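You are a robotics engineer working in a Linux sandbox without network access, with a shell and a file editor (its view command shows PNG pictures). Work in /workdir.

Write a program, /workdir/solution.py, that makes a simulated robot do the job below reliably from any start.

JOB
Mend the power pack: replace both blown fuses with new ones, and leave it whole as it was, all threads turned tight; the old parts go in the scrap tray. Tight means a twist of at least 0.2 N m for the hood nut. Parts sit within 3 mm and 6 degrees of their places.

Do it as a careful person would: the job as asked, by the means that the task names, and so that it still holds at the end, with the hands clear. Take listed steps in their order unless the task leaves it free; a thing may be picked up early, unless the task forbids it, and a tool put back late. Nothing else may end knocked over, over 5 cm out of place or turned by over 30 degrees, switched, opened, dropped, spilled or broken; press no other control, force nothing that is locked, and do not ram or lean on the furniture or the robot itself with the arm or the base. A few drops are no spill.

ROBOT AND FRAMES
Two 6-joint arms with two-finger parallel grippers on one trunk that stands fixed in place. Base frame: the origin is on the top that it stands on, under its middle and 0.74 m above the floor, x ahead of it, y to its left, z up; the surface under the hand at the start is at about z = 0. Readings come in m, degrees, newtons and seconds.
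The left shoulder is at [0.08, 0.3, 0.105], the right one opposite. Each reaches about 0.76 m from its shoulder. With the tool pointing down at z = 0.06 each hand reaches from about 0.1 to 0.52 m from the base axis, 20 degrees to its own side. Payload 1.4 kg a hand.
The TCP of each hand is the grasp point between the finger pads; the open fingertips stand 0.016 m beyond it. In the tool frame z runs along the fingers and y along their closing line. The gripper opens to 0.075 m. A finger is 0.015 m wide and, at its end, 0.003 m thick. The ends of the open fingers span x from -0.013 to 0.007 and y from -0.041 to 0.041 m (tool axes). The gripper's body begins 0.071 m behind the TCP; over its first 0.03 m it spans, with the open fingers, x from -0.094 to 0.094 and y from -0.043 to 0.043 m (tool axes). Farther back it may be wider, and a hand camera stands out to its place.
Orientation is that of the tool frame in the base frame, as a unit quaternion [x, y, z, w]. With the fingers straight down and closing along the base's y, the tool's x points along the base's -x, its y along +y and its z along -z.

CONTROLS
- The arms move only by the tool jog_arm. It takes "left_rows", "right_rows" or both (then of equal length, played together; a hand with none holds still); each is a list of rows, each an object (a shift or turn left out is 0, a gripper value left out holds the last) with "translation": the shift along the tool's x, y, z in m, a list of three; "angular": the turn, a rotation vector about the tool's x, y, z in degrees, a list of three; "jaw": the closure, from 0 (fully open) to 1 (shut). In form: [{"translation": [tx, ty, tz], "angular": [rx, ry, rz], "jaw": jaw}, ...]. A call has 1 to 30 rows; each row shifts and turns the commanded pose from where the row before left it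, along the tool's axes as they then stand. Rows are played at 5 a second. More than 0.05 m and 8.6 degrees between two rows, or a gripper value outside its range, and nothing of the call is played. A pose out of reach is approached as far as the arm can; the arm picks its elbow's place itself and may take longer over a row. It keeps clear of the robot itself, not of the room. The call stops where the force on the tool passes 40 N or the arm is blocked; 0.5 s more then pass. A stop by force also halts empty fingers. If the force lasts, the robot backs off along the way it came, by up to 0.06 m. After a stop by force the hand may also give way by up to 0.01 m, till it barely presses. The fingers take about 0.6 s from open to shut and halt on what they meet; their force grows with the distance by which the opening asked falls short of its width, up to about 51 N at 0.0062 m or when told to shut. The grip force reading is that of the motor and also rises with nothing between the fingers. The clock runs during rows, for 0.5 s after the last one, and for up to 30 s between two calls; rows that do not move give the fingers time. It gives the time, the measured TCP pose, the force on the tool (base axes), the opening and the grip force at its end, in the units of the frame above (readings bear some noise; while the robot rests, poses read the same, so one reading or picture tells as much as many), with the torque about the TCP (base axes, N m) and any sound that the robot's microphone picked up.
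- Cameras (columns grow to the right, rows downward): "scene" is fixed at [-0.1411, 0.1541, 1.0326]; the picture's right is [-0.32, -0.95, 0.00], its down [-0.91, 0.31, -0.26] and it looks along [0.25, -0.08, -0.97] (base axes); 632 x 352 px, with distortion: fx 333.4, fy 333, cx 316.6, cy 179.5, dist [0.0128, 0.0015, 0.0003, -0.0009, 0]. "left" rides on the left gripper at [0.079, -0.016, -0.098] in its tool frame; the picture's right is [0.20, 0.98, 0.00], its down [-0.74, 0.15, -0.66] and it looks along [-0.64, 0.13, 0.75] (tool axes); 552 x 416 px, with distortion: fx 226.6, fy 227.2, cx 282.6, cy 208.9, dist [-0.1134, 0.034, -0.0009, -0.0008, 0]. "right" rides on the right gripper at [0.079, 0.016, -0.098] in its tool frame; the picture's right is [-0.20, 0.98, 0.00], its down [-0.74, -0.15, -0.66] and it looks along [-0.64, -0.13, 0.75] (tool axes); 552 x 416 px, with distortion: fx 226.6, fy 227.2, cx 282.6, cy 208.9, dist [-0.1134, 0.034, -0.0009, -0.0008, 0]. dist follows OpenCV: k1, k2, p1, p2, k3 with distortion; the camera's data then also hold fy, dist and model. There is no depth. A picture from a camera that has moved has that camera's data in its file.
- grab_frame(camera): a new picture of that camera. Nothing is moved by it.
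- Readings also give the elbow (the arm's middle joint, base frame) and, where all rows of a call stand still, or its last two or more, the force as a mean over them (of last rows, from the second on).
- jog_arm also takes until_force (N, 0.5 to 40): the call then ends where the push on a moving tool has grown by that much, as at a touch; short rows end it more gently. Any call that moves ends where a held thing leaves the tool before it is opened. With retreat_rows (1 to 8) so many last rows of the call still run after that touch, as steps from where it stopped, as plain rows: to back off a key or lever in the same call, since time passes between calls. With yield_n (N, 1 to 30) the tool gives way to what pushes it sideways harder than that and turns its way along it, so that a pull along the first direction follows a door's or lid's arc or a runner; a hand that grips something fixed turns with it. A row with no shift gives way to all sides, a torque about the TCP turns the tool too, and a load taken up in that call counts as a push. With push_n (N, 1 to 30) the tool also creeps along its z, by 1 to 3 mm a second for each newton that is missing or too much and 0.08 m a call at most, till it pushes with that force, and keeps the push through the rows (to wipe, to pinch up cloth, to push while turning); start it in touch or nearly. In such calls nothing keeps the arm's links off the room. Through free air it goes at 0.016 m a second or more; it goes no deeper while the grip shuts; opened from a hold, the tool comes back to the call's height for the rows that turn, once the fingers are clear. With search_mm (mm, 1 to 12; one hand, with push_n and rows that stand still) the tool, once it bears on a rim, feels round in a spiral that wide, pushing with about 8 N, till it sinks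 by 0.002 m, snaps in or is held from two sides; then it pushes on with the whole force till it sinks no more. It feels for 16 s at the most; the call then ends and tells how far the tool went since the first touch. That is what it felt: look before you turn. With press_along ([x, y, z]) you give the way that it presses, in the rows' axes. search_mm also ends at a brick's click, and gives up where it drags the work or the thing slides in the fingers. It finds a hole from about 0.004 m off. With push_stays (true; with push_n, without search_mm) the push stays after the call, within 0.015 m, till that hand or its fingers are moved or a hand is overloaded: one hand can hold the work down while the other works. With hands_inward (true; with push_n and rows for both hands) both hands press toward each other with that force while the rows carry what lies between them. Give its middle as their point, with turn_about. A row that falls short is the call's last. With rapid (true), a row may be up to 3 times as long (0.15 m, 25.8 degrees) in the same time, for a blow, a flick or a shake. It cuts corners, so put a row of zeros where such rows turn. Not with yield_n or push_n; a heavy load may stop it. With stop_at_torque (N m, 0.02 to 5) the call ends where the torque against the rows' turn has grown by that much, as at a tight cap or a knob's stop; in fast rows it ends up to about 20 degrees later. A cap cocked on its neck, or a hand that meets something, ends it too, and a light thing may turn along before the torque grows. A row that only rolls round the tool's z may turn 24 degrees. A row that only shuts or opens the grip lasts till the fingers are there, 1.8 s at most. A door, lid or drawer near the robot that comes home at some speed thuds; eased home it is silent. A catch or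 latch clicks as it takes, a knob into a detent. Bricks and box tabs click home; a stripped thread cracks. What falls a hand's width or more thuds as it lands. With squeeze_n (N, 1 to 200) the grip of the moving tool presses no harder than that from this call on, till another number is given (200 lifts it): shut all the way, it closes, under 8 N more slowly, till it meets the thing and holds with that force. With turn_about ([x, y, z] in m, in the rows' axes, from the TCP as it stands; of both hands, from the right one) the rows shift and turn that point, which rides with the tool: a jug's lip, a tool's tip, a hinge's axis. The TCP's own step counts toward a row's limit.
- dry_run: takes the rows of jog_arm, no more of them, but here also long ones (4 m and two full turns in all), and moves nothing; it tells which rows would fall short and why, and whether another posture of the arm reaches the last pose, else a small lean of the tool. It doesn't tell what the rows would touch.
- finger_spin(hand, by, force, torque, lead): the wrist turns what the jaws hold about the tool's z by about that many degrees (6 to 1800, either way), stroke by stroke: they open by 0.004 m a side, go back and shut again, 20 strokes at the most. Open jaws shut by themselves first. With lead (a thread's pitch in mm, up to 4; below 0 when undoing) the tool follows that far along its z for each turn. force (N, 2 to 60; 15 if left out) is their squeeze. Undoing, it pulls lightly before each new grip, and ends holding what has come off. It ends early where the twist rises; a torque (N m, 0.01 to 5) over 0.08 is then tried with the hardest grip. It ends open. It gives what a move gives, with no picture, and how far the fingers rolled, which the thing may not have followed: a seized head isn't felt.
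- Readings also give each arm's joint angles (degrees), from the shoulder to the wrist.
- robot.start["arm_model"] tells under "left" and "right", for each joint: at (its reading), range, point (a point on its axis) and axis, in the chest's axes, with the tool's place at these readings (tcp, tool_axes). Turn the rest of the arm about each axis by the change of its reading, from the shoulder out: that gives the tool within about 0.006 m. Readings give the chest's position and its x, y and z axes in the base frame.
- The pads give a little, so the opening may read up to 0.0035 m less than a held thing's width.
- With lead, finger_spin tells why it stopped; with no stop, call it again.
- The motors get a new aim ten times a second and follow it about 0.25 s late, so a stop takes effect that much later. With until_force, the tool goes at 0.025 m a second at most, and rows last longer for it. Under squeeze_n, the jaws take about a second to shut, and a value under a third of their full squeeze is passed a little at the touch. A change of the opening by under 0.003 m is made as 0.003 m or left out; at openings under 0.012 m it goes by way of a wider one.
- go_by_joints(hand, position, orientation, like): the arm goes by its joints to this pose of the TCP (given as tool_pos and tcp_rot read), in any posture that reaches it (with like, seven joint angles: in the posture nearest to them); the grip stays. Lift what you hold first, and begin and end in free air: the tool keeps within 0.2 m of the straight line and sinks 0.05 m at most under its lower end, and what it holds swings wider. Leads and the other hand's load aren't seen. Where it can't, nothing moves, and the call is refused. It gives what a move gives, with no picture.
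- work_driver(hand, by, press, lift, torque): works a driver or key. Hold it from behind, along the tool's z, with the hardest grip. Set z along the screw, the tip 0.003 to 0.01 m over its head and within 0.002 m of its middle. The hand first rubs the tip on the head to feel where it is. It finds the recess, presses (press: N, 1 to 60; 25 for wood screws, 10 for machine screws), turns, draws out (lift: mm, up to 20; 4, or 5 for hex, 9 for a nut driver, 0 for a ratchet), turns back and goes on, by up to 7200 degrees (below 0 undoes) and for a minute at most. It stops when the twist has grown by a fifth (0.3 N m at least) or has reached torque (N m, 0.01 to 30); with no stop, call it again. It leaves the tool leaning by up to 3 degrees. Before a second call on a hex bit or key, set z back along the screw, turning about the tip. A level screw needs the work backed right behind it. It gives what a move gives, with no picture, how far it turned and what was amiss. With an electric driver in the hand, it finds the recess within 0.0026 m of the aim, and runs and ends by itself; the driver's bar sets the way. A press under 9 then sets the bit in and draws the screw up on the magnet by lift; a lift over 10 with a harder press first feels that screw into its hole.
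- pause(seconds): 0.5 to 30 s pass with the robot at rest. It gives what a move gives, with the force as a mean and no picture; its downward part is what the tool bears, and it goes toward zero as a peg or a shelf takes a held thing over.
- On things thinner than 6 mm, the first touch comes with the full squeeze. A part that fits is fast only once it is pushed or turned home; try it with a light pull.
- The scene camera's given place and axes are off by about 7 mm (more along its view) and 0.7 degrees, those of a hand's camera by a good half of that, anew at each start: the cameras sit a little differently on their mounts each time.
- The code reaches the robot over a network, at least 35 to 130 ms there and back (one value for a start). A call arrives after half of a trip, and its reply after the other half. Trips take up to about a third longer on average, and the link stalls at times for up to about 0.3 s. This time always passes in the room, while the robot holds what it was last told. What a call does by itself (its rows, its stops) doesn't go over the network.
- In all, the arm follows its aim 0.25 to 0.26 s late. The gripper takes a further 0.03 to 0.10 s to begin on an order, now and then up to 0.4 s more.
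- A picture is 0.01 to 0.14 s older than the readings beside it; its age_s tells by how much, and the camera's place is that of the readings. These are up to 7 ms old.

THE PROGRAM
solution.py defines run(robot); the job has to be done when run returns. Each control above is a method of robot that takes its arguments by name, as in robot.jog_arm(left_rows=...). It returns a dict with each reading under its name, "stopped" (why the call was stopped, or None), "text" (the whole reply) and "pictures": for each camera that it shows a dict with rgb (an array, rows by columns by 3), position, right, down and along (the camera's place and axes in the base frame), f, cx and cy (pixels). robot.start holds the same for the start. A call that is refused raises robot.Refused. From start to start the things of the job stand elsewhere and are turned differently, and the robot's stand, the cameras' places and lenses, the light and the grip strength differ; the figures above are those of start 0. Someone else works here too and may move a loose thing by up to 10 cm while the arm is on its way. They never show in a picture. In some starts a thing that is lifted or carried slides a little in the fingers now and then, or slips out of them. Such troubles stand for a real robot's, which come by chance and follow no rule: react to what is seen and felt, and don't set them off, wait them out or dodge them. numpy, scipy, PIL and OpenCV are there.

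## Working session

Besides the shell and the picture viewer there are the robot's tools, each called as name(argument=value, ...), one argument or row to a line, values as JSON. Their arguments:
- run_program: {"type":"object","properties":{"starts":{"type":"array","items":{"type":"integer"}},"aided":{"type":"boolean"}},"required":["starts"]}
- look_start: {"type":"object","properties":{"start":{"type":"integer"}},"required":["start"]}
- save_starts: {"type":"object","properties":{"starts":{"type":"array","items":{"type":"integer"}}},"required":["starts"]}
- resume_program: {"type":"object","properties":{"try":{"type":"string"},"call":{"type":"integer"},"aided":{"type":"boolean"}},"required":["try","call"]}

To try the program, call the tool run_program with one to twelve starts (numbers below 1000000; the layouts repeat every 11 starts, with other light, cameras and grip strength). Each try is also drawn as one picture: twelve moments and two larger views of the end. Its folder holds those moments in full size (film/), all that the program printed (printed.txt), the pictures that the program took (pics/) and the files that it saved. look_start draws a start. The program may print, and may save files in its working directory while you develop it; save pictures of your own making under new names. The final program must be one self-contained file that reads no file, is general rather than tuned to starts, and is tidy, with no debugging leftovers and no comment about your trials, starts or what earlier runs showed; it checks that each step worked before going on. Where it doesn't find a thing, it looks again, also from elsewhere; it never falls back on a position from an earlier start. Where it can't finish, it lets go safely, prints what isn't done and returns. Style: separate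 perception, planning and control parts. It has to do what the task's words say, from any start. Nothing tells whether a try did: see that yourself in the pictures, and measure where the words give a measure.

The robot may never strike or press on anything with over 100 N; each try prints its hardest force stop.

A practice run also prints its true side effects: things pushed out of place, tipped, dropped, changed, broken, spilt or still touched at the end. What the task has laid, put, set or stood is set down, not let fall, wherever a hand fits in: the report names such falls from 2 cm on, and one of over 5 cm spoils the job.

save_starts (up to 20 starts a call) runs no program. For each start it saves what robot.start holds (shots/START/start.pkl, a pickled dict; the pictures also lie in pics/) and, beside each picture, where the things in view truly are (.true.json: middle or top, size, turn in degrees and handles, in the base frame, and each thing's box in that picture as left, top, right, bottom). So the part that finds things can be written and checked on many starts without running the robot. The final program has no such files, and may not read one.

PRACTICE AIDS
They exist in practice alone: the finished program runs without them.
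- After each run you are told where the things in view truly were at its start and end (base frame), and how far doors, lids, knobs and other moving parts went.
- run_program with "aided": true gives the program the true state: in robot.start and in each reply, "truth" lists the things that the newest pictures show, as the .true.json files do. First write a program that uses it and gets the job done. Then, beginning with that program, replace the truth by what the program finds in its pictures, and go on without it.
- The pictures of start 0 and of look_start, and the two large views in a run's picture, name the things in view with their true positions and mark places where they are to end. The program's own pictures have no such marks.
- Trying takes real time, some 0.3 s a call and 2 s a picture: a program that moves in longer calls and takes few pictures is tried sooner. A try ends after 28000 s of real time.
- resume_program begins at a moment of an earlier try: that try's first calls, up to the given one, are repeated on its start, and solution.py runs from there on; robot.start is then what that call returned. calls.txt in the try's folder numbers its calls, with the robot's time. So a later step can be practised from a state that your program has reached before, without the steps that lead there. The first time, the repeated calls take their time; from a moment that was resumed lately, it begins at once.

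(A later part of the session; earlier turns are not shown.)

```bash
cd /workdir/src; ls -la; wc -l p*.py; cat p4_control.py
```

```text
total 268
drwxr-xr-x  2 agent agent   4096 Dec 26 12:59 .
drwxr-xr-x 11 agent agent   4096 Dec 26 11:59 ..
-rw-r--r--  1 agent agent    342 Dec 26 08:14 build.py
-rw-r--r--  1 agent agent   3930 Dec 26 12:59 dev_wrap.py
-rw-r--r--  1 agent agent 106941 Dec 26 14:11 main.py
-rw-r--r--  1 agent agent    610 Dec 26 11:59 p0_head.py
-rw-r--r--  1 agent agent  11179 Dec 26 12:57 p1_geometry.py
-rw-r--r--  1 agent agent  35785 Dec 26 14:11 p2_perception.py
-rw-r--r--  1 agent agent  18886 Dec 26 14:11 p3_planning.py
-rw-r--r--  1 agent agent  16554 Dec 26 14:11 p4_control.py
-rw-r--r--  1 agent agent  23927 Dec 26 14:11 p5_job.py
-rwxr-xr-x  1 agent agent    285 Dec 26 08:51 rs.sh
-rw-r--r--  1 agent agent   1423 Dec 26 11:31 x_dry.py
-rw-r--r--  1 agent agent   1317 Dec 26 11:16 x_fuse.py
-rw-r--r--  1 agent agent   3026 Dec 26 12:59 x_job.py
-rw-r--r--  1 agent agent   1070 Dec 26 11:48 x_nut.py
-rw-r--r--  1 agent agent   2995 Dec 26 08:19 x_survey.py
-rw-r--r--  1 agent agent    652 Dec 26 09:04 x_t.py
    19 p0_head.py
   256 p1_geometry.py
   688 p2_perception.py
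   346 p3_planning.py
   363 p4_control.py
   502 p5_job.py
  2174 total
# ======================================================================================
# Control: one arm, moved in true poses
# ======================================================================================

FULL_OPENING = 0.075
MOST_ROWS = 30


class Trouble(Exception):
    """A step has not worked out."""


class Arm:
    """`read` is the tool's pose as the motors tell it, and `aim` the pose that they are told to hold."""

    def __init__(self, robot, side):
        self.robot, self.side = robot, side
        self.kinematics = Kinematics(side)
        self.held = self.hold = None  # the thing in the fingers and its pose in the tool frame
        self.is_square = False  # whether it can be mounted from this hold
        self.is_shut = False
        self.sounds = []
        self.take(robot.start)
        self.aim = self.read
        picture = robot.start["pictures"][side]
        self.mount = calibrate_mount(picture, self.opening, inverse(self.read) @ stated_camera_pose(picture))
        self.tint = camera_tint(picture, self.opening, self.mount)

    @property
    def pose(self):
        return self.kinematics.true_pose(self.read)

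    def take(self, reply):
        self.read = frame(reply[f"{self.side}_tool_pos"], Rotation.from_quat(reply[f"{self.side}_tcp_rot"]).as_matrix())
        self.opening = reply[f"{self.side}_grip_width"]
        self.sounds.append(str(reply.get("heard", "")))
        if self.held is not None:
            self.held.pose = self.pose @ self.hold

    def look(self):
        view = View(self.robot.grab_frame(camera=self.side)["pictures"][self.side], self.pose @ self.mount, self.tint)
        view.block(apply(self.pose, corners) for corners in hand_parts(self.opening))
        return view

    def rows(self, aims):
        steps = (inverse(last) @ aim for last, aim in zip([self.aim] + aims, aims))
        return [{"translation": step[:3, 3].tolist(), "angular": turn_between(np.eye(4), step).tolist()} for step in steps]

    def play(self, aims, opening=None, **options):
        """Sends the motors through these aims. Returns whether that went to its end."""
        for first in range(0, len(aims), MOST_ROWS):
            part = aims[first:first + MOST_ROWS]
            rows = self.rows(part)
            if opening is not None:
                rows[0]["jaw"], self.is_shut = 1 - opening / FULL_OPENING, opening == 0
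            reply = self.robot.jog_arm(**{f"{self.side}_rows": rows}, **options)
            self.take(reply)
            self.aim = self.read if reply["stopped"] else part[-1]
            if self.held is not None and "left the tool" in str(reply["stopped"]):
                lost = self.held
                lost.place = self.held = None
                raise Trouble(f"the {lost.kind} slipped out of the fingers")
            if reply["stopped"]:
                return False
        return True

    def relax(self):
        """With nothing pressing on the tool, the aim can be no farther from it than the joints' friction allows."""
        shift = np.clip(self.aim[:3, 3] - self.read[:3, 3], -0.0015, 0.0015)
        self.aim = turned(shifted(self.read, shift), np.clip(turn_between(self.read, self.aim), -0.3, 0.3))

    def press(self, goal, step=0.004, turn_step=7.0, **options):
        """Aims along a straight line, whatever is in the way. Returns whether nothing stopped the move."""
        if goal is None:
            raise Trouble(f"the {self.side} hand doesn't reach that far")
        return self.play(straight_line(self.aim, self.kinematics.read_pose(goal), step, turn_step), **options)

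    def move(self, goal, step=0.015, **options):
        """Goes along a straight line through free air."""
        if not self.press(goal, step, **options):
            raise Trouble(f"the {self.side} hand met something")
        self.relax()

    def settle(self, goal, tolerance=0.0007):
        """Corrects the aim till the tool has come to the goal."""
        wanted = self.kinematics.read_pose(goal)
        for _ in range(5):
            self.relax()
            shift, rotation = wanted[:3, 3] - self.read[:3, 3], turn_between(self.read, wanted)
            if np.abs(shift * [1, 1, 0.6]).max() < tolerance and np.abs(rotation).max() < 0.5:
                break
            self.play(straight_line(self.aim, turned(shifted(self.aim, 0.8 * shift), 0.7 * rotation), 0.015))
        self.relax()

    def reach(self, goal, tolerance=0.0007):
        """Goes a short way, slowly and exactly."""
        self.move(goal, step=0.008)
        self.settle(goal, tolerance)

    def follows(self, way):
        """How many of these poses the robot can follow without meeting itself."""
        picked = range(len(way) - 1, -1, -(len(way) // MOST_ROWS + 1))[::-1]
        rows = self.rows([self.kinematics.read_pose(way[index]) for index in picked])
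        short = re.search(r"fall short\D*(\d+)", self.robot.dry_run(**{f"{self.side}_rows": rows})["text"])
        return len(way) if short is None else picked[int(short.group(1)) - 1]

    def go(self, goal, world, opening=None, then=()):
        """Travels to the goal clear of all that is known, if there is a way and it can go on from there through `then`."""
        points = hand_points(max(self.opening, opening or 0))
        if self.held is not None:
            points = np.vstack([points, apply(self.hold, underside(self.held))])
        obstacles = [TABLE] + world.obstacles(without=[self.held])
        for room in (ROOM, ROOM / 2, ROOM / 5):
            for way in itertools.islice(WayFinder(self.kinematics, self.pose, goal, points, obstacles, room).ways(), 5):
                followed = self.follows(way + list(then))
                if followed == len(way) + len(then):
                    if not self.play([self.kinematics.read_pose(pose) for pose in way], opening):
                        raise Trouble(f"the {self.side} hand was stopped on its way")
                    self.relax()
                    return True
                if followed >= len(way) or np.linalg.norm(way[followed][:3, 3] - goal[:3, 3]) < 0.03:
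                    return False
        return False

    def leave_start(self):
        """Swings out to the side before drawing back, since something tall may stand right under the hand."""
        kinematics = self.kinematics
        joints, bearing = kinematics.joints(self.pose), min(-kinematics.sign * kinematics.bearing(self.pose), HOME[0])
        self.release(0.02)
        self.play(joint_line(kinematics, joints, np.array([bearing, *joints[1:]])))
        self.move(station(kinematics, bearing, *HOME[1:]), step=0.02)

    def back_off(self, distance):
        goal = backed_off(self.kinematics, self.pose, distance)
        if goal is not None:
            self.move(goal, step=0.01)

    def touch(self, goal):
        """Comes down toward a goal in steps till the tool stops following, and stays there lightly.
        Returns how far above the goal that is."""
        self.press(shifted(goal, 0.003 * Z))
        for depth in (0.002, 0.007, 0.012, 0.017):
            before = self.pose[2, 3]
            self.press(shifted(goal, -depth * Z))
            if before - self.pose[2, 3] < 0.0022:
                break
        self.stop_pressing()
        return self.pose[2, 3] - goal[2, 3]

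    def stop_pressing(self):
        if self.aim is not self.read:
            self.play(straight_line(self.aim, self.read, 0.01))

    def grip(self, squeeze=200):
        """Shuts the fingers and returns how wide the thing between them reads."""
        self.play([self.aim], opening=0.0, squeeze_n=squeeze)
        self.relax()
        return self.opening

    def carry(self, thing, hold, square=True):
        self.held, self.hold, self.is_square = thing, hold, square
        thing.place, thing.pose = "hand", self.pose @ hold

    def release(self, opening, place=None):
        """Opens the fingers; what they held is then at this place."""
        if self.held is not None:
            self.held.place, self.held = place, None
        self.play([self.aim], opening=opening)
        self.relax()

    def heard(self, sound):
        """Whether there was such a sound since this was last asked."""
        sounds, self.sounds = self.sounds, []
        return any(sound in text for text in sounds)

    def twist(self):
        """How far the tool lags behind its aim about the vertical, which grows with the torque."""
        return turn_between(self.read, self.aim)[2]


def check_width(arm, width, what):
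    """The pads give a little, so a thing reads somewhat thinner than it is."""
    if not width - 0.004 < arm.opening < width + 0.0015:
        raise Trouble(f"the fingers didn't shut on the {what}")


class NutWork:
    """Turns a nut on its stud, stroke by stroke. The nut's pose follows the thread."""

    OPENING, SQUEEZE, DEPTH = 0.04, 30, 0.012
    TIGHT_LAG = 2.9  # beyond the lag of free turning; the wrist gives about 7 degrees per N m

    def __init__(self, arm, nut, middle):
        self.arm, self.nut = arm, nut
        self.low, self.high = stroke_range(arm.kinematics, middle)
        self.axis, self.height = middle[:2].copy(), middle[2]
        self.hold = frame(self.DEPTH * Z, turn(180 * X))

    @property
    def yaw(self):
        middle = (self.low + self.high) / 2
        return middle + wrapped(yaw_of(self.arm.pose) - 180 - middle)

    def tool(self, yaw, above=0.0):
        return level((*self.axis, self.height + above), yaw + 180) @ inverse(self.hold)

    def swing(self, to, above, **options):
        yaws = np.linspace(self.yaw, to, 2 + int(abs(to - self.yaw) / 18))[1:]
        return self.arm.play([self.arm.kinematics.read_pose(self.tool(yaw, above)) for yaw in yaws], rapid=True, **options)

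    def stroke(self, to, above=0.0, **options):
        """Turns the gripped nut. Returns by how many turns, and whether that went to its end."""
        start = self.yaw
        done = self.swing(to, above, **options)
        turns = (self.yaw - start) / 360
        self.height = np.clip(self.height + turns * THREAD_PITCH, NUT_SEATED, NUT_FREE)
        self.nut.pose = level((*self.axis, self.height))
        return abs(turns), done

    def regrip(self, yaw, squeeze):
        self.arm.release(self.OPENING, "pack")
        self.hold = frame(self.DEPTH * Z, turn(180 * X))
        self.swing(yaw, 0.001)
        self.arm.settle(self.tool(yaw, 0.001), tolerance=0.0012)
        self.arm.grip(squeeze)
        check_width(self.arm, 2 * NUT_RADIUS, "nut")

    def comes_up(self):
        """Pulls lightly at the gripped nut."""
        start = self.arm.pose
        self.arm.press(shifted(start, 0.011 * Z))
        if self.arm.pose[2, 3] - start[2, 3] > 0.0055:
            return True
        self.arm.press(start)
        return False

    def undo(self):
        """Ends with the nut in the fingers, just over the stud."""
        turned_by = 0.0
        while turned_by < 10:
            self.regrip(self.low, self.SQUEEZE)
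            turned_by += self.stroke(self.high, 0.001)[0]
            if self.height > NUT_FREE - 0.001 and self.comes_up():
                return self.arm.carry(self.nut, self.hold)
        raise Trouble("the nut doesn't come off")

    def start_thread(self):
        """Sets the held nut over the stud's tip, feeling around for it if it doesn't drop on at once."""
        arm, yaw, stud = self.arm, self.yaw, self.axis
        self.hold = arm.hold
        rings = [(0, 0)] + [(0.0013, angle) for angle in range(0, 360, 60)] + [(0.0026, angle) for angle in range(0, 360, 30)]
        for radius, angle in rings:
            self.axis = stud + radius * heading(angle)[:2]
            arm.settle(self.tool(yaw, 0.009), tolerance=0.0005)
            arm.press(self.tool(yaw, -0.005), step=0.003)
            if arm.pose[2, 3] < self.tool(yaw, 0.0025)[2, 3]:
                self.axis = (stud + self.axis) / 2
                arm.held, self.nut.place = None, "pack"
                return
            arm.move(self.tool(yaw, 0.009))
        raise Trouble("the nut doesn't go onto its stud")

    def tighten(self, free_lag):
        """Turns the nut on in small steps with the hardest grip. Returns whether that made it tight."""
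        self.regrip(self.yaw + 30 * ((self.high - self.yaw) // 30), 200)
        start, most = self.yaw, 0.0
        for step in range(1, 17):
            self.arm.press(self.tool(start - 4 * step))
            most = max(most, -self.arm.twist() - free_lag)
            if most > self.TIGHT_LAG or step > 8 and most < 0.8:
                break
        return most > 0.75 * self.TIGHT_LAG

    def do_up(self):
        """Runs the gripped nut down and tightens it. Returns whether it got as far as its seat."""
        turned_by, lags = 0.0, []
        while turned_by < 9:
            turns, free = self.stroke(self.low, -0.003 if turned_by < 1.5 else -0.0005, stop_at_torque=0.15)
            turned_by += turns
            lag = -self.arm.twist()
            if free and lag < 1.5 + min(lags, default=lag):
                lags.append(lag)
            elif self.tighten(np.median(lags or [0.6])):
                self.arm.release(self.OPENING)
                return self.height < NUT_SEATED + 1.5 * THREAD_PITCH
            self.regrip(self.high, self.SQUEEZE)
        raise Trouble("the nut doesn't get tight")


class ClipWork:
    """Takes a fuse out of its clips or puts one in. `along` counts toward the hand's camera."""

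    OPENING, DIP, LEAN = 0.024, -0.0005, 9
    HOLD = frame((-0.001, 0, FINGERTIP - FUSE_RADIUS), turn(180 * X))

    def __init__(self, arm, seat):
        self.arm, self.seat = arm, facing(arm.kinematics, seat)

    @classmethod
    def suits(cls, hold):
        """Whether the fingers fit between the clips with the fuse held like this."""
        return abs(hold[0, 3] - cls.HOLD[0, 3]) < 0.0019

    def tool(self, along=0.0, up=0.0, lean=0.0):
        hold = self.HOLD if self.arm.held is None else self.arm.hold
        return self.seat @ frame((along, 0, up), turn(lean * Y)) @ inverse(hold)

    def rise(self):
        """How far the hand is above where it holds a seated fuse."""
        return self.arm.pose[2, 3] - self.tool()[2, 3]

    def pull(self, fuse):
        arm = self.arm
        arm.move(self.tool(), step=0.005)
        arm.settle(self.tool(), tolerance=0.001)
        arm.grip()
        check_width(arm, 2 * FUSE_RADIUS, fuse.kind)
        hold = frame((inverse(arm.pose) @ self.seat)[:3, 3] * [1, 0, 1], turn(180 * X))
        for up in (0.028, 0.038, 0.048):
            arm.press(within_reach(arm.kinematics, self.tool(up=up)), step=0.005)
            if self.rise() > up - 0.008:
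                check_width(arm, 2 * FUSE_RADIUS, fuse.kind)
                arm.relax()
                return arm.carry(fuse, hold)
        arm.press(self.tool())
        raise Trouble("the fuse doesn't come out")

    def ready(self, along=DIP):
        """The pose from which a held fuse goes in."""
        return self.tool(along, 0.014, self.LEAN)

    def find_end_stop(self):
        """Dips the near end onto its clip and slides it against the end stop. Returns the height at which it rides."""
        arm, along = self.arm, self.DIP
        for again in (False, True, True):
            if again:
                arm.move(self.ready((inverse(self.seat) @ arm.held.pose)[0, 3]), step=0.005)
                arm.settle(self.ready(along))
            arm.press(self.tool(along, 0.003, self.LEAN), step=0.003)
            up = self.rise()
            arm.press(self.tool(along, up, self.LEAN))
            arm.press(self.tool(0.009, up - 0.001, self.LEAN), step=0.003)
            reached = (inverse(self.seat) @ arm.held.pose)[0, 3]
            if reached > 0.0052:  # it has passed over the stop
                along -= 0.002
            elif reached + self.rise() < 0.0075:  # it has caught in front of the clip
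                along += 0.002
            else:
                break
        return up

    def push_in(self):
        """Lays the fuse on its clips against the end stop and presses it home."""
        arm = self.arm
        arm.press(self.tool(0.008, self.find_end_stop() - 0.005), step=0.003, turn_step=3)
        arm.heard("snap")
        for depth in (0.022, 0.032):
            arm.press(self.tool(0.004, -depth))
            arm.press(self.tool(0, -0.002), step=0.01)
            if arm.heard("snap") and self.rise() < 0.004 or self.rise() < 0.001:
                return
        arm.move(self.ready(), step=0.005)
        raise Trouble("the fuse doesn't go into its clips")
```

```bash
cd /workdir/src; cat p5_job.py
```

```text
# ======================================================================================
# The job
# ======================================================================================

ATTEMPTS = 8
HOOD_LIFT, HOOD_CARRY = 0.063, 0.085  # to where it is just off the studs, and well clear of them
OBSTRUCTED = 0.0125  # a touch this far above a surface is not the surface
NUT_SEATS = [frame((*stud[:2], NUT_SEATED)) for stud in STUDS]
FUSE_SEATS = [frame(holder) for holder in HOLDERS]


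class Job:
    def __init__(self, robot):
        self.robot = robot
        self.arms = [Arm(robot, side) for side in ("left", "right")]
        self.hood = Thing("hood")
        self.nuts, self.blown, self.new = ([Thing(kind), Thing(kind)] for kind in ("nut", "blown fuse", "new fuse"))
        self.world = World(things=[self.hood, *self.nuts, *self.blown, *self.new])
        self.views = []  # of the first look round
        self.tours = 0

    def steps(self):
        """All that is to be done, as (what, how, with which thing)."""
        def twice(what, how, things):
            return [(what.format(which), how, thing) for which, thing in zip(("first", "second"), things)]

        return [("draw the hands back", self.draw_back),
                ("find the pack", self.find_pack),
                ("find the tray and the new fuses", self.map_table),
                *twice("take the {} nut off", self.remove_nut, self.nuts),
                ("take the hood off", self.open_pack),
                *twice("put the {} blown fuse in the tray", self.scrap_fuse, self.blown),
                *twice("fit the {} new fuse", self.fit_fuse, self.new),
                ("put the hood back", self.fit_hood),
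                *twice("screw the {} nut tight", self.fit_nut, self.nuts)]

    def attempt(self, what, how, *things):
        """Does one step, starting it afresh from wherever things are after a trouble. Returns whether it got done."""
        for failures in range(ATTEMPTS):
            try:
                if failures:
                    self.get_clear()
                how(*things)
                return True
            except (Trouble, self.robot.Refused) as trouble:
                print(f"Trying to {what}: {trouble}.")
        return False

    # ---- moving ----------------------------------------------------------------------

    def arm_of(self, kinematics):
        return next(arm for arm in self.arms if arm.kinematics is kinematics)

    def arm_near(self, pose):
        return min(self.arms, key=lambda arm: apart(pose, frame(arm.kinematics.base)))

    def withdraw(self, arm):
        home = station(arm.kinematics, *HOME)
        if apart(arm.pose, home) > 0.03 and not arm.go(home, self.world):
            raise Trouble(f"the {arm.side} hand finds no way back")

    def try_to_go(self, arm, goal, opening=None, then=()):
        """Takes one hand to a goal, with the other one out of its way. Returns whether there was a way."""
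        if goal is None:
            return False
        self.withdraw(next(other for other in self.arms if other is not arm))
        return arm.go(goal, self.world, opening, then)

    def hover(self, arm, tool, height, opening=None):
        """Takes a hand to above a pose on the pack."""
        if not self.try_to_go(arm, within_reach(arm.kinematics, shifted(tool, height * Z)), opening):
            raise Trouble(f"the {arm.side} hand finds no way to the pack")

    def get_clear(self):
        """Lets go of what is mounted and lifts the hands out of where they were at work."""
        for arm in self.arms:
            arm.stop_pressing()
            if arm.is_shut and arm.held is None:
                arm.release(arm.opening + 0.012)
            rise = min(HOOD_CARRY, (HOOD_GRIP_HEIGHT + HOOD_CARRY if arm.held is self.hood else LOOKOUT_HEIGHT) - arm.pose[2, 3])
            if rise > 0.01:
                arm.move(within_reach(arm.kinematics, shifted(arm.pose, rise * Z)), step=0.008)

    def draw_back(self):
        for arm in self.arms:
            arm.leave_start()

    def finish(self):
        for arm in self.arms:
            if arm.held is not None:
                self.park(arm)
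            self.withdraw(arm)

    def let_go(self):
        """Lowers what is still held onto whatever is under it."""
        for arm in self.arms:
            if arm.held is not None:
                arm.press(shifted(arm.pose, (HEIGHT_AT_REST[arm.held.kind] - arm.held.pose[2, 3] - 0.007) * Z), until_force=6)
                arm.stop_pressing()
                arm.release(arm.opening + 0.012)
                arm.back_off(0.05)

    # ---- looking ---------------------------------------------------------------------

    def find_pack(self):
        """Looks round, finds the pack and measures the joints' offsets on it."""
        shots, sightings = [], []
        aside = (0, 12, -12, 22, -22)[self.tours % 5]
        self.tours += 1
        for arm, (bearing, radius, spin) in itertools.product(self.arms, TOUR):
            if self.try_to_go(arm, station(arm.kinematics, bearing + aside / 2, radius, spin - aside), FULL_OPENING):
                shots.append((arm, arm.read, arm.look()))
        pack = find_pack([view for _, _, view in shots])
        if pack is None:
            raise Trouble("the pack is not in sight")
        self.note_closed_pack(pack)
        self.note_table([view for _, _, view in shots])
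        for arm in reversed(self.arms):
            for pose in pack_lookouts(arm.kinematics, pack):
                if self.try_to_go(arm, pose):
                    shots.append((arm, arm.read, arm.look()))
                    hood = find_hood(shots[-1][2], pack, radius=0.05)
                    if hood is not None:
                        sightings.append((arm.kinematics, arm.read, inverse(hood) @ arm.pose))
            if sum(kinematics is arm.kinematics for kinematics, _, _ in sightings) < 2:
                raise Trouble(f"the {arm.side} camera doesn't make out the hood")
        self.note_closed_pack(calibrate_joints(sightings, pack))
        for arm, read, view in shots:
            view.pose = arm.kinematics.true_pose(read) @ arm.mount
        self.views = [view for _, _, view in shots]

    def note_closed_pack(self, pose):
        """Its front is taken to face the robot till it is open. The hood's x points away from the arm that lifts it."""
        world = self.world
        world.pack = aligned(pose, level((0, 0, 0), -90))
        world.mount(self.hood, inverse(world.pack) @ facing(self.arm_near(pose).kinematics, pose) @ HALF_TURN)
        for nut, seat in zip(self.nuts, NUT_SEATS):
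            world.mount(nut, seat)

    def note_table(self, views):
        world = self.world
        world.leaflet = None
        world.table = TableMap([view.behind(world.screens()) for view in views])
        world.leaflet = world.table.find_leaflet()

    def map_table(self):
        world = self.world
        self.note_table(self.views)
        score, rest = max((find_slab(view.behind(world.screens()), woodenness, REST_HALF, REST_BASE, view.eye, 0.2)
                           for view in self.views), key=lambda found: found[0])
        world.rest = rest if score > 0.72 else None
        if not world.sees_tray(self.views):
            self.search(world.pack, "tray", world.sees_tray)
        for fuse in self.new:
            fuse.pose = world.pack
            if not world.sees(fuse, self.views):
                self.search_for(fuse)

    def search(self, near, what, sees):
        """Looks over the table with both hands' cameras, beginning near a pose, till a view shows what is sought."""
        for kinematics, pose in lookouts([arm.kinematics for arm in self.arms], near):
            arm = self.arm_of(kinematics)
            if self.try_to_go(arm, pose) and sees([arm.look()]):
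                return
        raise Trouble(f"the {what} is nowhere to be seen")

    def search_for(self, thing):
        thing.place = None
        self.search(thing.pose, thing.kind, lambda views: self.world.sees(thing, views))

    def look_at_pack(self, arm):
        """A view, and the pack's pose as this arm has it in this posture. The hand stays where it is."""
        world, known, start = self.world, self.world.pack, arm.pose
        for by in (0, 0.015 * Z, 0.02 * (Z + X), 0.02 * (Z - X)):
            if np.any(by):
                arm.move(within_reach(arm.kinematics, shifted(start, by)))
            view = arm.look()
            pose = world.sight_pack(view)
            if pose is None:
                pose = world.sight_pack(view, far=True)
            if pose is not None:
                break
        else:
            self.get_clear()
            self.search(known, "pack", lambda views: world.sight_pack(views[0], far=True) is not None)
            raise Trouble(f"the {arm.side} camera didn't make out the pack")
        if apart(pose, known) > 0.015:
            raise Trouble("the pack has been moved")
        if np.any(by):
            arm.move(start)
        return view, pose

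    def slide_of_held(self, arm, view):
        """Measures where the held thing is in the fingers. Returns by how much that has changed."""
        thing = arm.held
        along_pads = np.abs(arm.hold[0, :3].round())
        if thing.kind == "hood":
            pose = find_hood(view, thing.pose, radius=0.015, turns=4)
            shows = pose is not None
        elif thing.kind == "new fuse" and along_pads[0]:
            pose, shows = fit_rims(view, thing.pose)
        else:
            pose, share = best_fit(view, thing.kind, thing.pose, (*0.003 * along_pads, 0, 0, 0), along_pads)
            shows = share > 0.33
        if not shows:
            return np.inf
        slide = np.linalg.norm(pose[:3, 3] - thing.pose[:3, 3])
        arm.carry(thing, inverse(arm.pose) @ pose, arm.is_square)
        return slide

    # ---- picking up and setting down -------------------------------------------------

    def approach(self, thing, arms):
        """Takes a hand to just short of a loose thing, for the best grasp that can be reached: if possible with one
        of these arms, and unlike those that have failed."""
        def cost_of(plan):
            cost, kinematics, grasp = plan
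            return cost + 100 * (self.arm_of(kinematics) not in arms) + 8 * thing.tried.count((kinematics, grasp.yaw))

        plans = plan_grasps(self.world, thing, [arm.kinematics for arm in self.arms])
        for _ in range(min(len(plans), 40)):
            plans.sort(key=cost_of)
            _, kinematics, grasp = plans.pop(0)
            thing.tried.append((kinematics, grasp.yaw))
            arm, tool = self.arm_of(kinematics), grasp.tool(thing)
            if self.try_to_go(arm, backed_off(kinematics, tool, 0.05), grasp.opening, then=[tool]):
                return arm, grasp
        thing.place = None
        raise Trouble(f"no hand gets at the {thing.kind}")

    def close_in(self, arm, grasp, thing, tolerance):
        """Comes down on a thing in stages, looking at each. Returns whether it is still where the grasp was planned."""
        planned = thing.pose
        for distance in (0.025, 0.01, None):
            view = arm.look()
            if not self.world.sees(thing, [view], 0.13) and not self.world.hides(view, thing):
                thing.place = None
                return False
            if np.linalg.norm(thing.pose[:3, 3] - planned[:3, 3]) > tolerance or np.linalg.norm(turn_between(planned, thing.pose)) > 15:
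                return False
            if distance is not None:
                arm.reach(grasp.tool(thing) @ frame(-distance * Z))
        return True

    def touch_down(self, arm, grasp, thing):
        """Feels for the surface under a thing. If that is higher or lower than thought, so is the thing on its line of sight."""
        sight = apply(arm.pose, arm.mount[:3, 3]) - thing.pose[:3, 3]
        for again in (False, True, True):
            if again:
                arm.reach(shifted(grasp.tool(thing), (0.01 + grasp.standoff) * Z))
            rise = arm.touch(shifted(grasp.tool(thing), grasp.standoff * Z))
            thing.pose = shifted(thing.pose, sight * rise / sight[2])
            if abs(rise) < 0.003:
                break
        arm.settle(shifted(grasp.tool(thing), grasp.standoff * Z))

    def pick_up(self, thing, arms):
        """Picks up a loose thing, with one of these arms if they can. Returns the arm."""
        for failures in range(ATTEMPTS):
            if thing.place is None:
                self.search_for(thing)
            if thing.place == "pack":
                raise Trouble(f"the {thing.kind} sits on the pack")
            arm, grasp = self.approach(thing, arms)
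            if self.close_in(arm, grasp, thing, 0.006 + 0.003 * failures):
                break
            arm.back_off(0.04)
        else:
            raise Trouble(f"the {thing.kind} isn't where it was seen")
        if thing.kind == "hood":
            arm.move(grasp.tool(thing))
        else:
            self.touch_down(arm, grasp, thing)
            if grasp.roll:  # so that the hand sinks as its lower finger slides in
                arm.press(shifted(arm.pose, -(grasp.standoff + 0.002) * Z))
        self.take_hold(arm, grasp, thing)
        thing.tried.clear()
        arm.back_off(0.04)
        return arm

    def take_hold(self, arm, grasp, thing):
        arm.grip(NutWork.SQUEEZE if thing.kind == "nut" else 200)
        check_width(arm, grasp.width, thing.kind)
        arm.carry(thing, grasp.hold(thing, arm.pose), grasp.is_square(thing.kind))
        self.slide_of_held(arm, arm.look())
        if thing.kind == "new fuse":
            arm.is_square &= ClipWork.suits(arm.hold)

    def set_down(self, arm, places, surface, still_there=lambda: True):
        """Sets the held thing down at the best of these places, unless a last look from above speaks against it."""
        thing, world = arm.held, self.world
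        opening = arm.opening + 0.012
        for tool in plan_set_downs(world, arm.kinematics, thing, arm.hold, opening, places)[:30]:
            if self.try_to_go(arm, backed_off(arm.kinematics, tool, 0.05), then=[tool]):
                break
        else:
            raise Trouble(f"there is no place for the {thing.kind}")
        if not still_there():
            return
        arm.move(shifted(tool, 0.012 * Z))
        if arm.touch(tool) > OBSTRUCTED:
            raise Trouble(f"something is in the way of the {thing.kind}")
        arm.press(shifted(arm.pose, 0.002 * Z))  # so that the fingers don't drag the surface along as they open
        arm.release(opening, surface)
        thing.pose = levelled(thing.pose, world.surfaces()[surface][0][2, 3] + HEIGHT_AT_REST[thing.kind])
        thing.spots.append(thing.pose)
        arm.back_off(0.05)
        if not world.sees(thing, [arm.look()], 0.13):
            self.search_for(thing)

    def park(self, arm, taker=None):
        """Sets the held thing down on the table, within reach of the arm that is to take it from there."""
        world, lifter = self.world, self.arm_near(self.world.pack).kinematics
        for_hood = table_places(world, self.hood, lifter, lifter)[:1] if self.hood.place == "pack" else []
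        keep_free = [part for _, pose in for_hood for part in boxes_of(Thing("hood", pose))]
        self.set_down(arm, table_places(world, arm.held, arm.kinematics, (taker or arm).kinematics, keep_free), "table")

    def fetch(self, thing, arms, square=True):
        """Gets a loose thing into one of these hands, by way of the table if the first grasp won't do. Returns the arm."""
        for _ in range(ATTEMPTS):
            arm = next((arm for arm in self.arms if arm.held is thing), None) or self.pick_up(thing, arms)
            if arm in arms and (arm.is_square or not square):
                return arm
            self.park(arm, arm if arm in arms else arms[0])
        raise Trouble(f"there is no good grasp of the {thing.kind}")

    def put_aside(self, thing, arm):
        for _ in range(ATTEMPTS):
            if thing.place == "table":
                return
            self.park(self.fetch(thing, [arm], square=False))
        raise Trouble(f"the {thing.kind} doesn't stay on the table")

    # ---- taking the pack apart -------------------------------------------------------

    def remove_nut(self, nut):
        arm = self.arm_near(self.world.pack @ nut.seat)
        if nut.place == "pack":
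            self.get_round_nut(arm, nut).undo()
            arm.back_off(0.02)
        self.put_aside(nut, arm)

    def get_round_nut(self, arm, nut):
        """Brings the open fingers down on both sides of a nut on its stud."""
        yaw = yaw_over_stud(arm.kinematics, self.world.pack, nut.pose)
        self.hover(arm, NutWork(arm, nut, nut.pose[:3, 3]).tool(yaw), 0.025, NutWork.OPENING)
        view, pack = self.look_at_pack(arm)
        pose, share = fit_shape(view, "nut", pack @ inverse(self.world.pack) @ nut.pose, ON_THE_LEVEL)
        if share < 0.4:
            nut.place = None
            raise Trouble("the nut isn't on its stud")
        nut.pose = levelled(pose, nut.pose[2, 3])
        work = NutWork(arm, nut, nut.pose[:3, 3])
        arm.move(work.tool(yaw, 0.002), step=0.008)
        return work

    def remove_hood(self):
        """Ends with a look at the open pack from where the hood is held over it, and returns that."""
        hood, world = self.hood, self.world
        arm = self.arm_near(world.pack)
        if hood.place == "pack":
            self.hover(arm, HOOD_GRASP.tool(hood), 0.03, HOOD_GRASP.opening)
            hood.pose = self.look_at_pack(arm)[1] @ hood.seat
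            arm.reach(HOOD_GRASP.tool(hood), tolerance=0.001)
            self.take_hold(arm, HOOD_GRASP, hood)
            arm.move(shifted(arm.pose, HOOD_LIFT * Z), step=0.007)
            arm.move(within_reach(arm.kinematics, shifted(arm.pose, (HOOD_CARRY - HOOD_LIFT) * Z)))
            self.slide_of_held(arm, arm.look())
        self.put_aside(hood, arm)
        self.hover(arm, HOOD_GRASP.tool(Thing("hood", world.pack @ hood.seat)), 0.045, FULL_OPENING)
        return self.look_at_pack(arm)

    def open_pack(self):
        """The clips tell which side is the pack's front."""
        view, pack = self.remove_hood()
        if clips_seen(view, pack @ HALF_TURN) > clips_seen(view, pack):
            self.world.turn_pack_round()
        for fuse, seat in zip(self.blown, FUSE_SEATS):
            self.world.mount(fuse, seat)

    def scrap_fuse(self, fuse):
        world = self.world
        arm = self.arm_near(world.tray)
        if fuse.place == "pack":
            self.pull_fuse(arm, fuse)
        for _ in range(ATTEMPTS):
            if fuse.place == "tray":
                return
            self.fetch(fuse, [arm], square=False)
            self.set_down(arm, tray_places(world, fuse), "tray", lambda: self.tray_unmoved(arm))
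        raise Trouble("the blown fuse doesn't get into the tray")

    def pull_fuse(self, arm, fuse):
        self.hover(arm, ClipWork(arm, fuse.pose).tool(), 0.03, ClipWork.OPENING)
        arm.reach(ClipWork(arm, self.look_at_pack(arm)[1] @ fuse.seat).tool(up=0.013))
        ClipWork(arm, self.look_at_pack(arm)[1] @ fuse.seat).pull(fuse)

    def tray_unmoved(self, arm):
        known = self.world.tray
        if not self.world.sees_tray([arm.look()]):
            self.search(known, "tray", self.world.sees_tray)
            return False
        return apart(known, self.world.tray) < 0.008 and np.linalg.norm(turn_between(known, self.world.tray)) < 10

    # ---- putting it together again ---------------------------------------------------

    def fit_fuse(self, fuse):
        world = self.world
        if fuse.place != "pack":
            arm = self.fetch(fuse, self.arms)
            fuse.seat = min(world.free_seats(FUSE_SEATS, fuse), key=lambda seat: apart(world.pack @ seat, frame(arm.kinematics.base)))
            self.insert_fuse(arm, fuse)
        else:
            arm = self.arm_near(fuse.pose)
            self.hover(arm, ClipWork(arm, fuse.pose).tool(), 0.03, ClipWork.OPENING)
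        view, pack = self.look_at_pack(arm)
        if not shows_new_fuse(view, pack @ fuse.seat):
            fuse.place = None
            raise Trouble("the new fuse isn't in its holder")

    def insert_fuse(self, arm, fuse):
        self.hover(arm, ClipWork(arm, self.world.pack @ fuse.seat).ready(), 0.02)
        for _ in range(2):
            view, pack = self.look_at_pack(arm)
            if 0.002 < self.slide_of_held(arm, view) < np.inf:
                arm.is_square = False
                raise Trouble("the fuse has slid in the fingers")
            work = ClipWork(arm, pack @ fuse.seat)
            arm.reach(work.ready())
        arm.is_square = False  # a push that fails twists it in the fingers
        work.push_in()
        arm.release(work.OPENING)
        self.world.mount(fuse, fuse.seat)
        arm.back_off(0.025)

    def fit_hood(self):
        hood = self.hood
        arm = self.arm_near(self.world.pack)
        seat = self.remove_hood()[1] @ hood.seat
        seat = levelled(seat, seat[2, 3])
        self.fetch(hood, [arm])
        self.hover(arm, seat @ inverse(arm.hold), HOOD_CARRY)
        for radius, angle in [(0, 0)] + [(0.002, angle) for angle in range(0, 360, 60)]:
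            for height in (HOOD_LIFT, 0.017)[radius > 0:]:
                if self.slide_of_held(arm, arm.look()) == np.inf:
                    raise Trouble("the hood can't be made out in the fingers")
                tool = shifted(seat, radius * heading(angle)) @ inverse(arm.hold)
                arm.reach(shifted(tool, height * Z))
            arm.press(shifted(tool, -0.004 * Z))
            if arm.pose[2, 3] < tool[2, 3] + 0.003:
                break
        else:
            raise Trouble("the hood doesn't go over the studs")
        arm.stop_pressing()
        arm.release(HOOD_GRASP.opening)
        self.world.mount(hood, hood.seat)
        arm.back_off(0.04)
        seen = self.look_at_pack(arm)[1]
        if seen[2, 3] - seat[2, 3] > 0.003 or tilt_of(seen) > 3:
            raise Trouble("the hood doesn't sit flat")

    def fit_nut(self, nut):
        arm = self.arm_near(self.world.pack @ nut.seat)
        if nut.place == "pack":
            work = self.get_round_nut(arm, nut)
            work.regrip(work.high, work.SQUEEZE)
        else:
            work = self.set_on_stud(arm, nut)
        if not work.do_up():
            work.undo()
            raise Trouble("the nut jammed short of its seat")
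        arm.back_off(0.025)

    def set_on_stud(self, arm, nut):
        world = self.world
        self.fetch(nut, [arm])
        seat = min(world.free_seats(NUT_SEATS, nut), key=lambda seat: apart(seat, nut.seat))
        on_stud = levelled(world.pack @ seat, NUT_FREE)
        tool = level(on_stud[:3, 3], yaw_over_stud(arm.kinematics, world.pack, on_stud) + 180) @ inverse(arm.hold)
        self.hover(arm, tool, 0.03)
        view, pack = self.look_at_pack(arm)
        if self.slide_of_held(arm, view) > 0.0012:
            arm.is_square = False
            raise Trouble("the nut has slid in the fingers")
        stud = levelled(seat, STUD_TOP)
        tip, share = fit_shape(view, "stud", pack @ stud, (0.0015, 0.0015, 0, 0, 0, 0), reaches=(3, 2, 1.5))
        stud = inverse(pack) @ tip if share > 0.4 else stud
        arm.move(shifted(tool, 0.012 * Z), step=0.008)
        tip = self.look_at_pack(arm)[1] @ stud
        work = NutWork(arm, nut, tip[:3, 3] + (NUT_FREE - STUD_TOP) * Z)
        work.start_thread()
        return work


def run(robot):
    job = Job(robot)
    steps = job.steps()
    while steps and job.attempt(*steps[0]):
        steps.pop(0)
    if not job.attempt("get the hands clear", job.finish):
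        job.attempt("let go", job.let_go)
    print("Not done: " + "; ".join(step[0] for step in steps) if steps else "The power pack is mended.")
```

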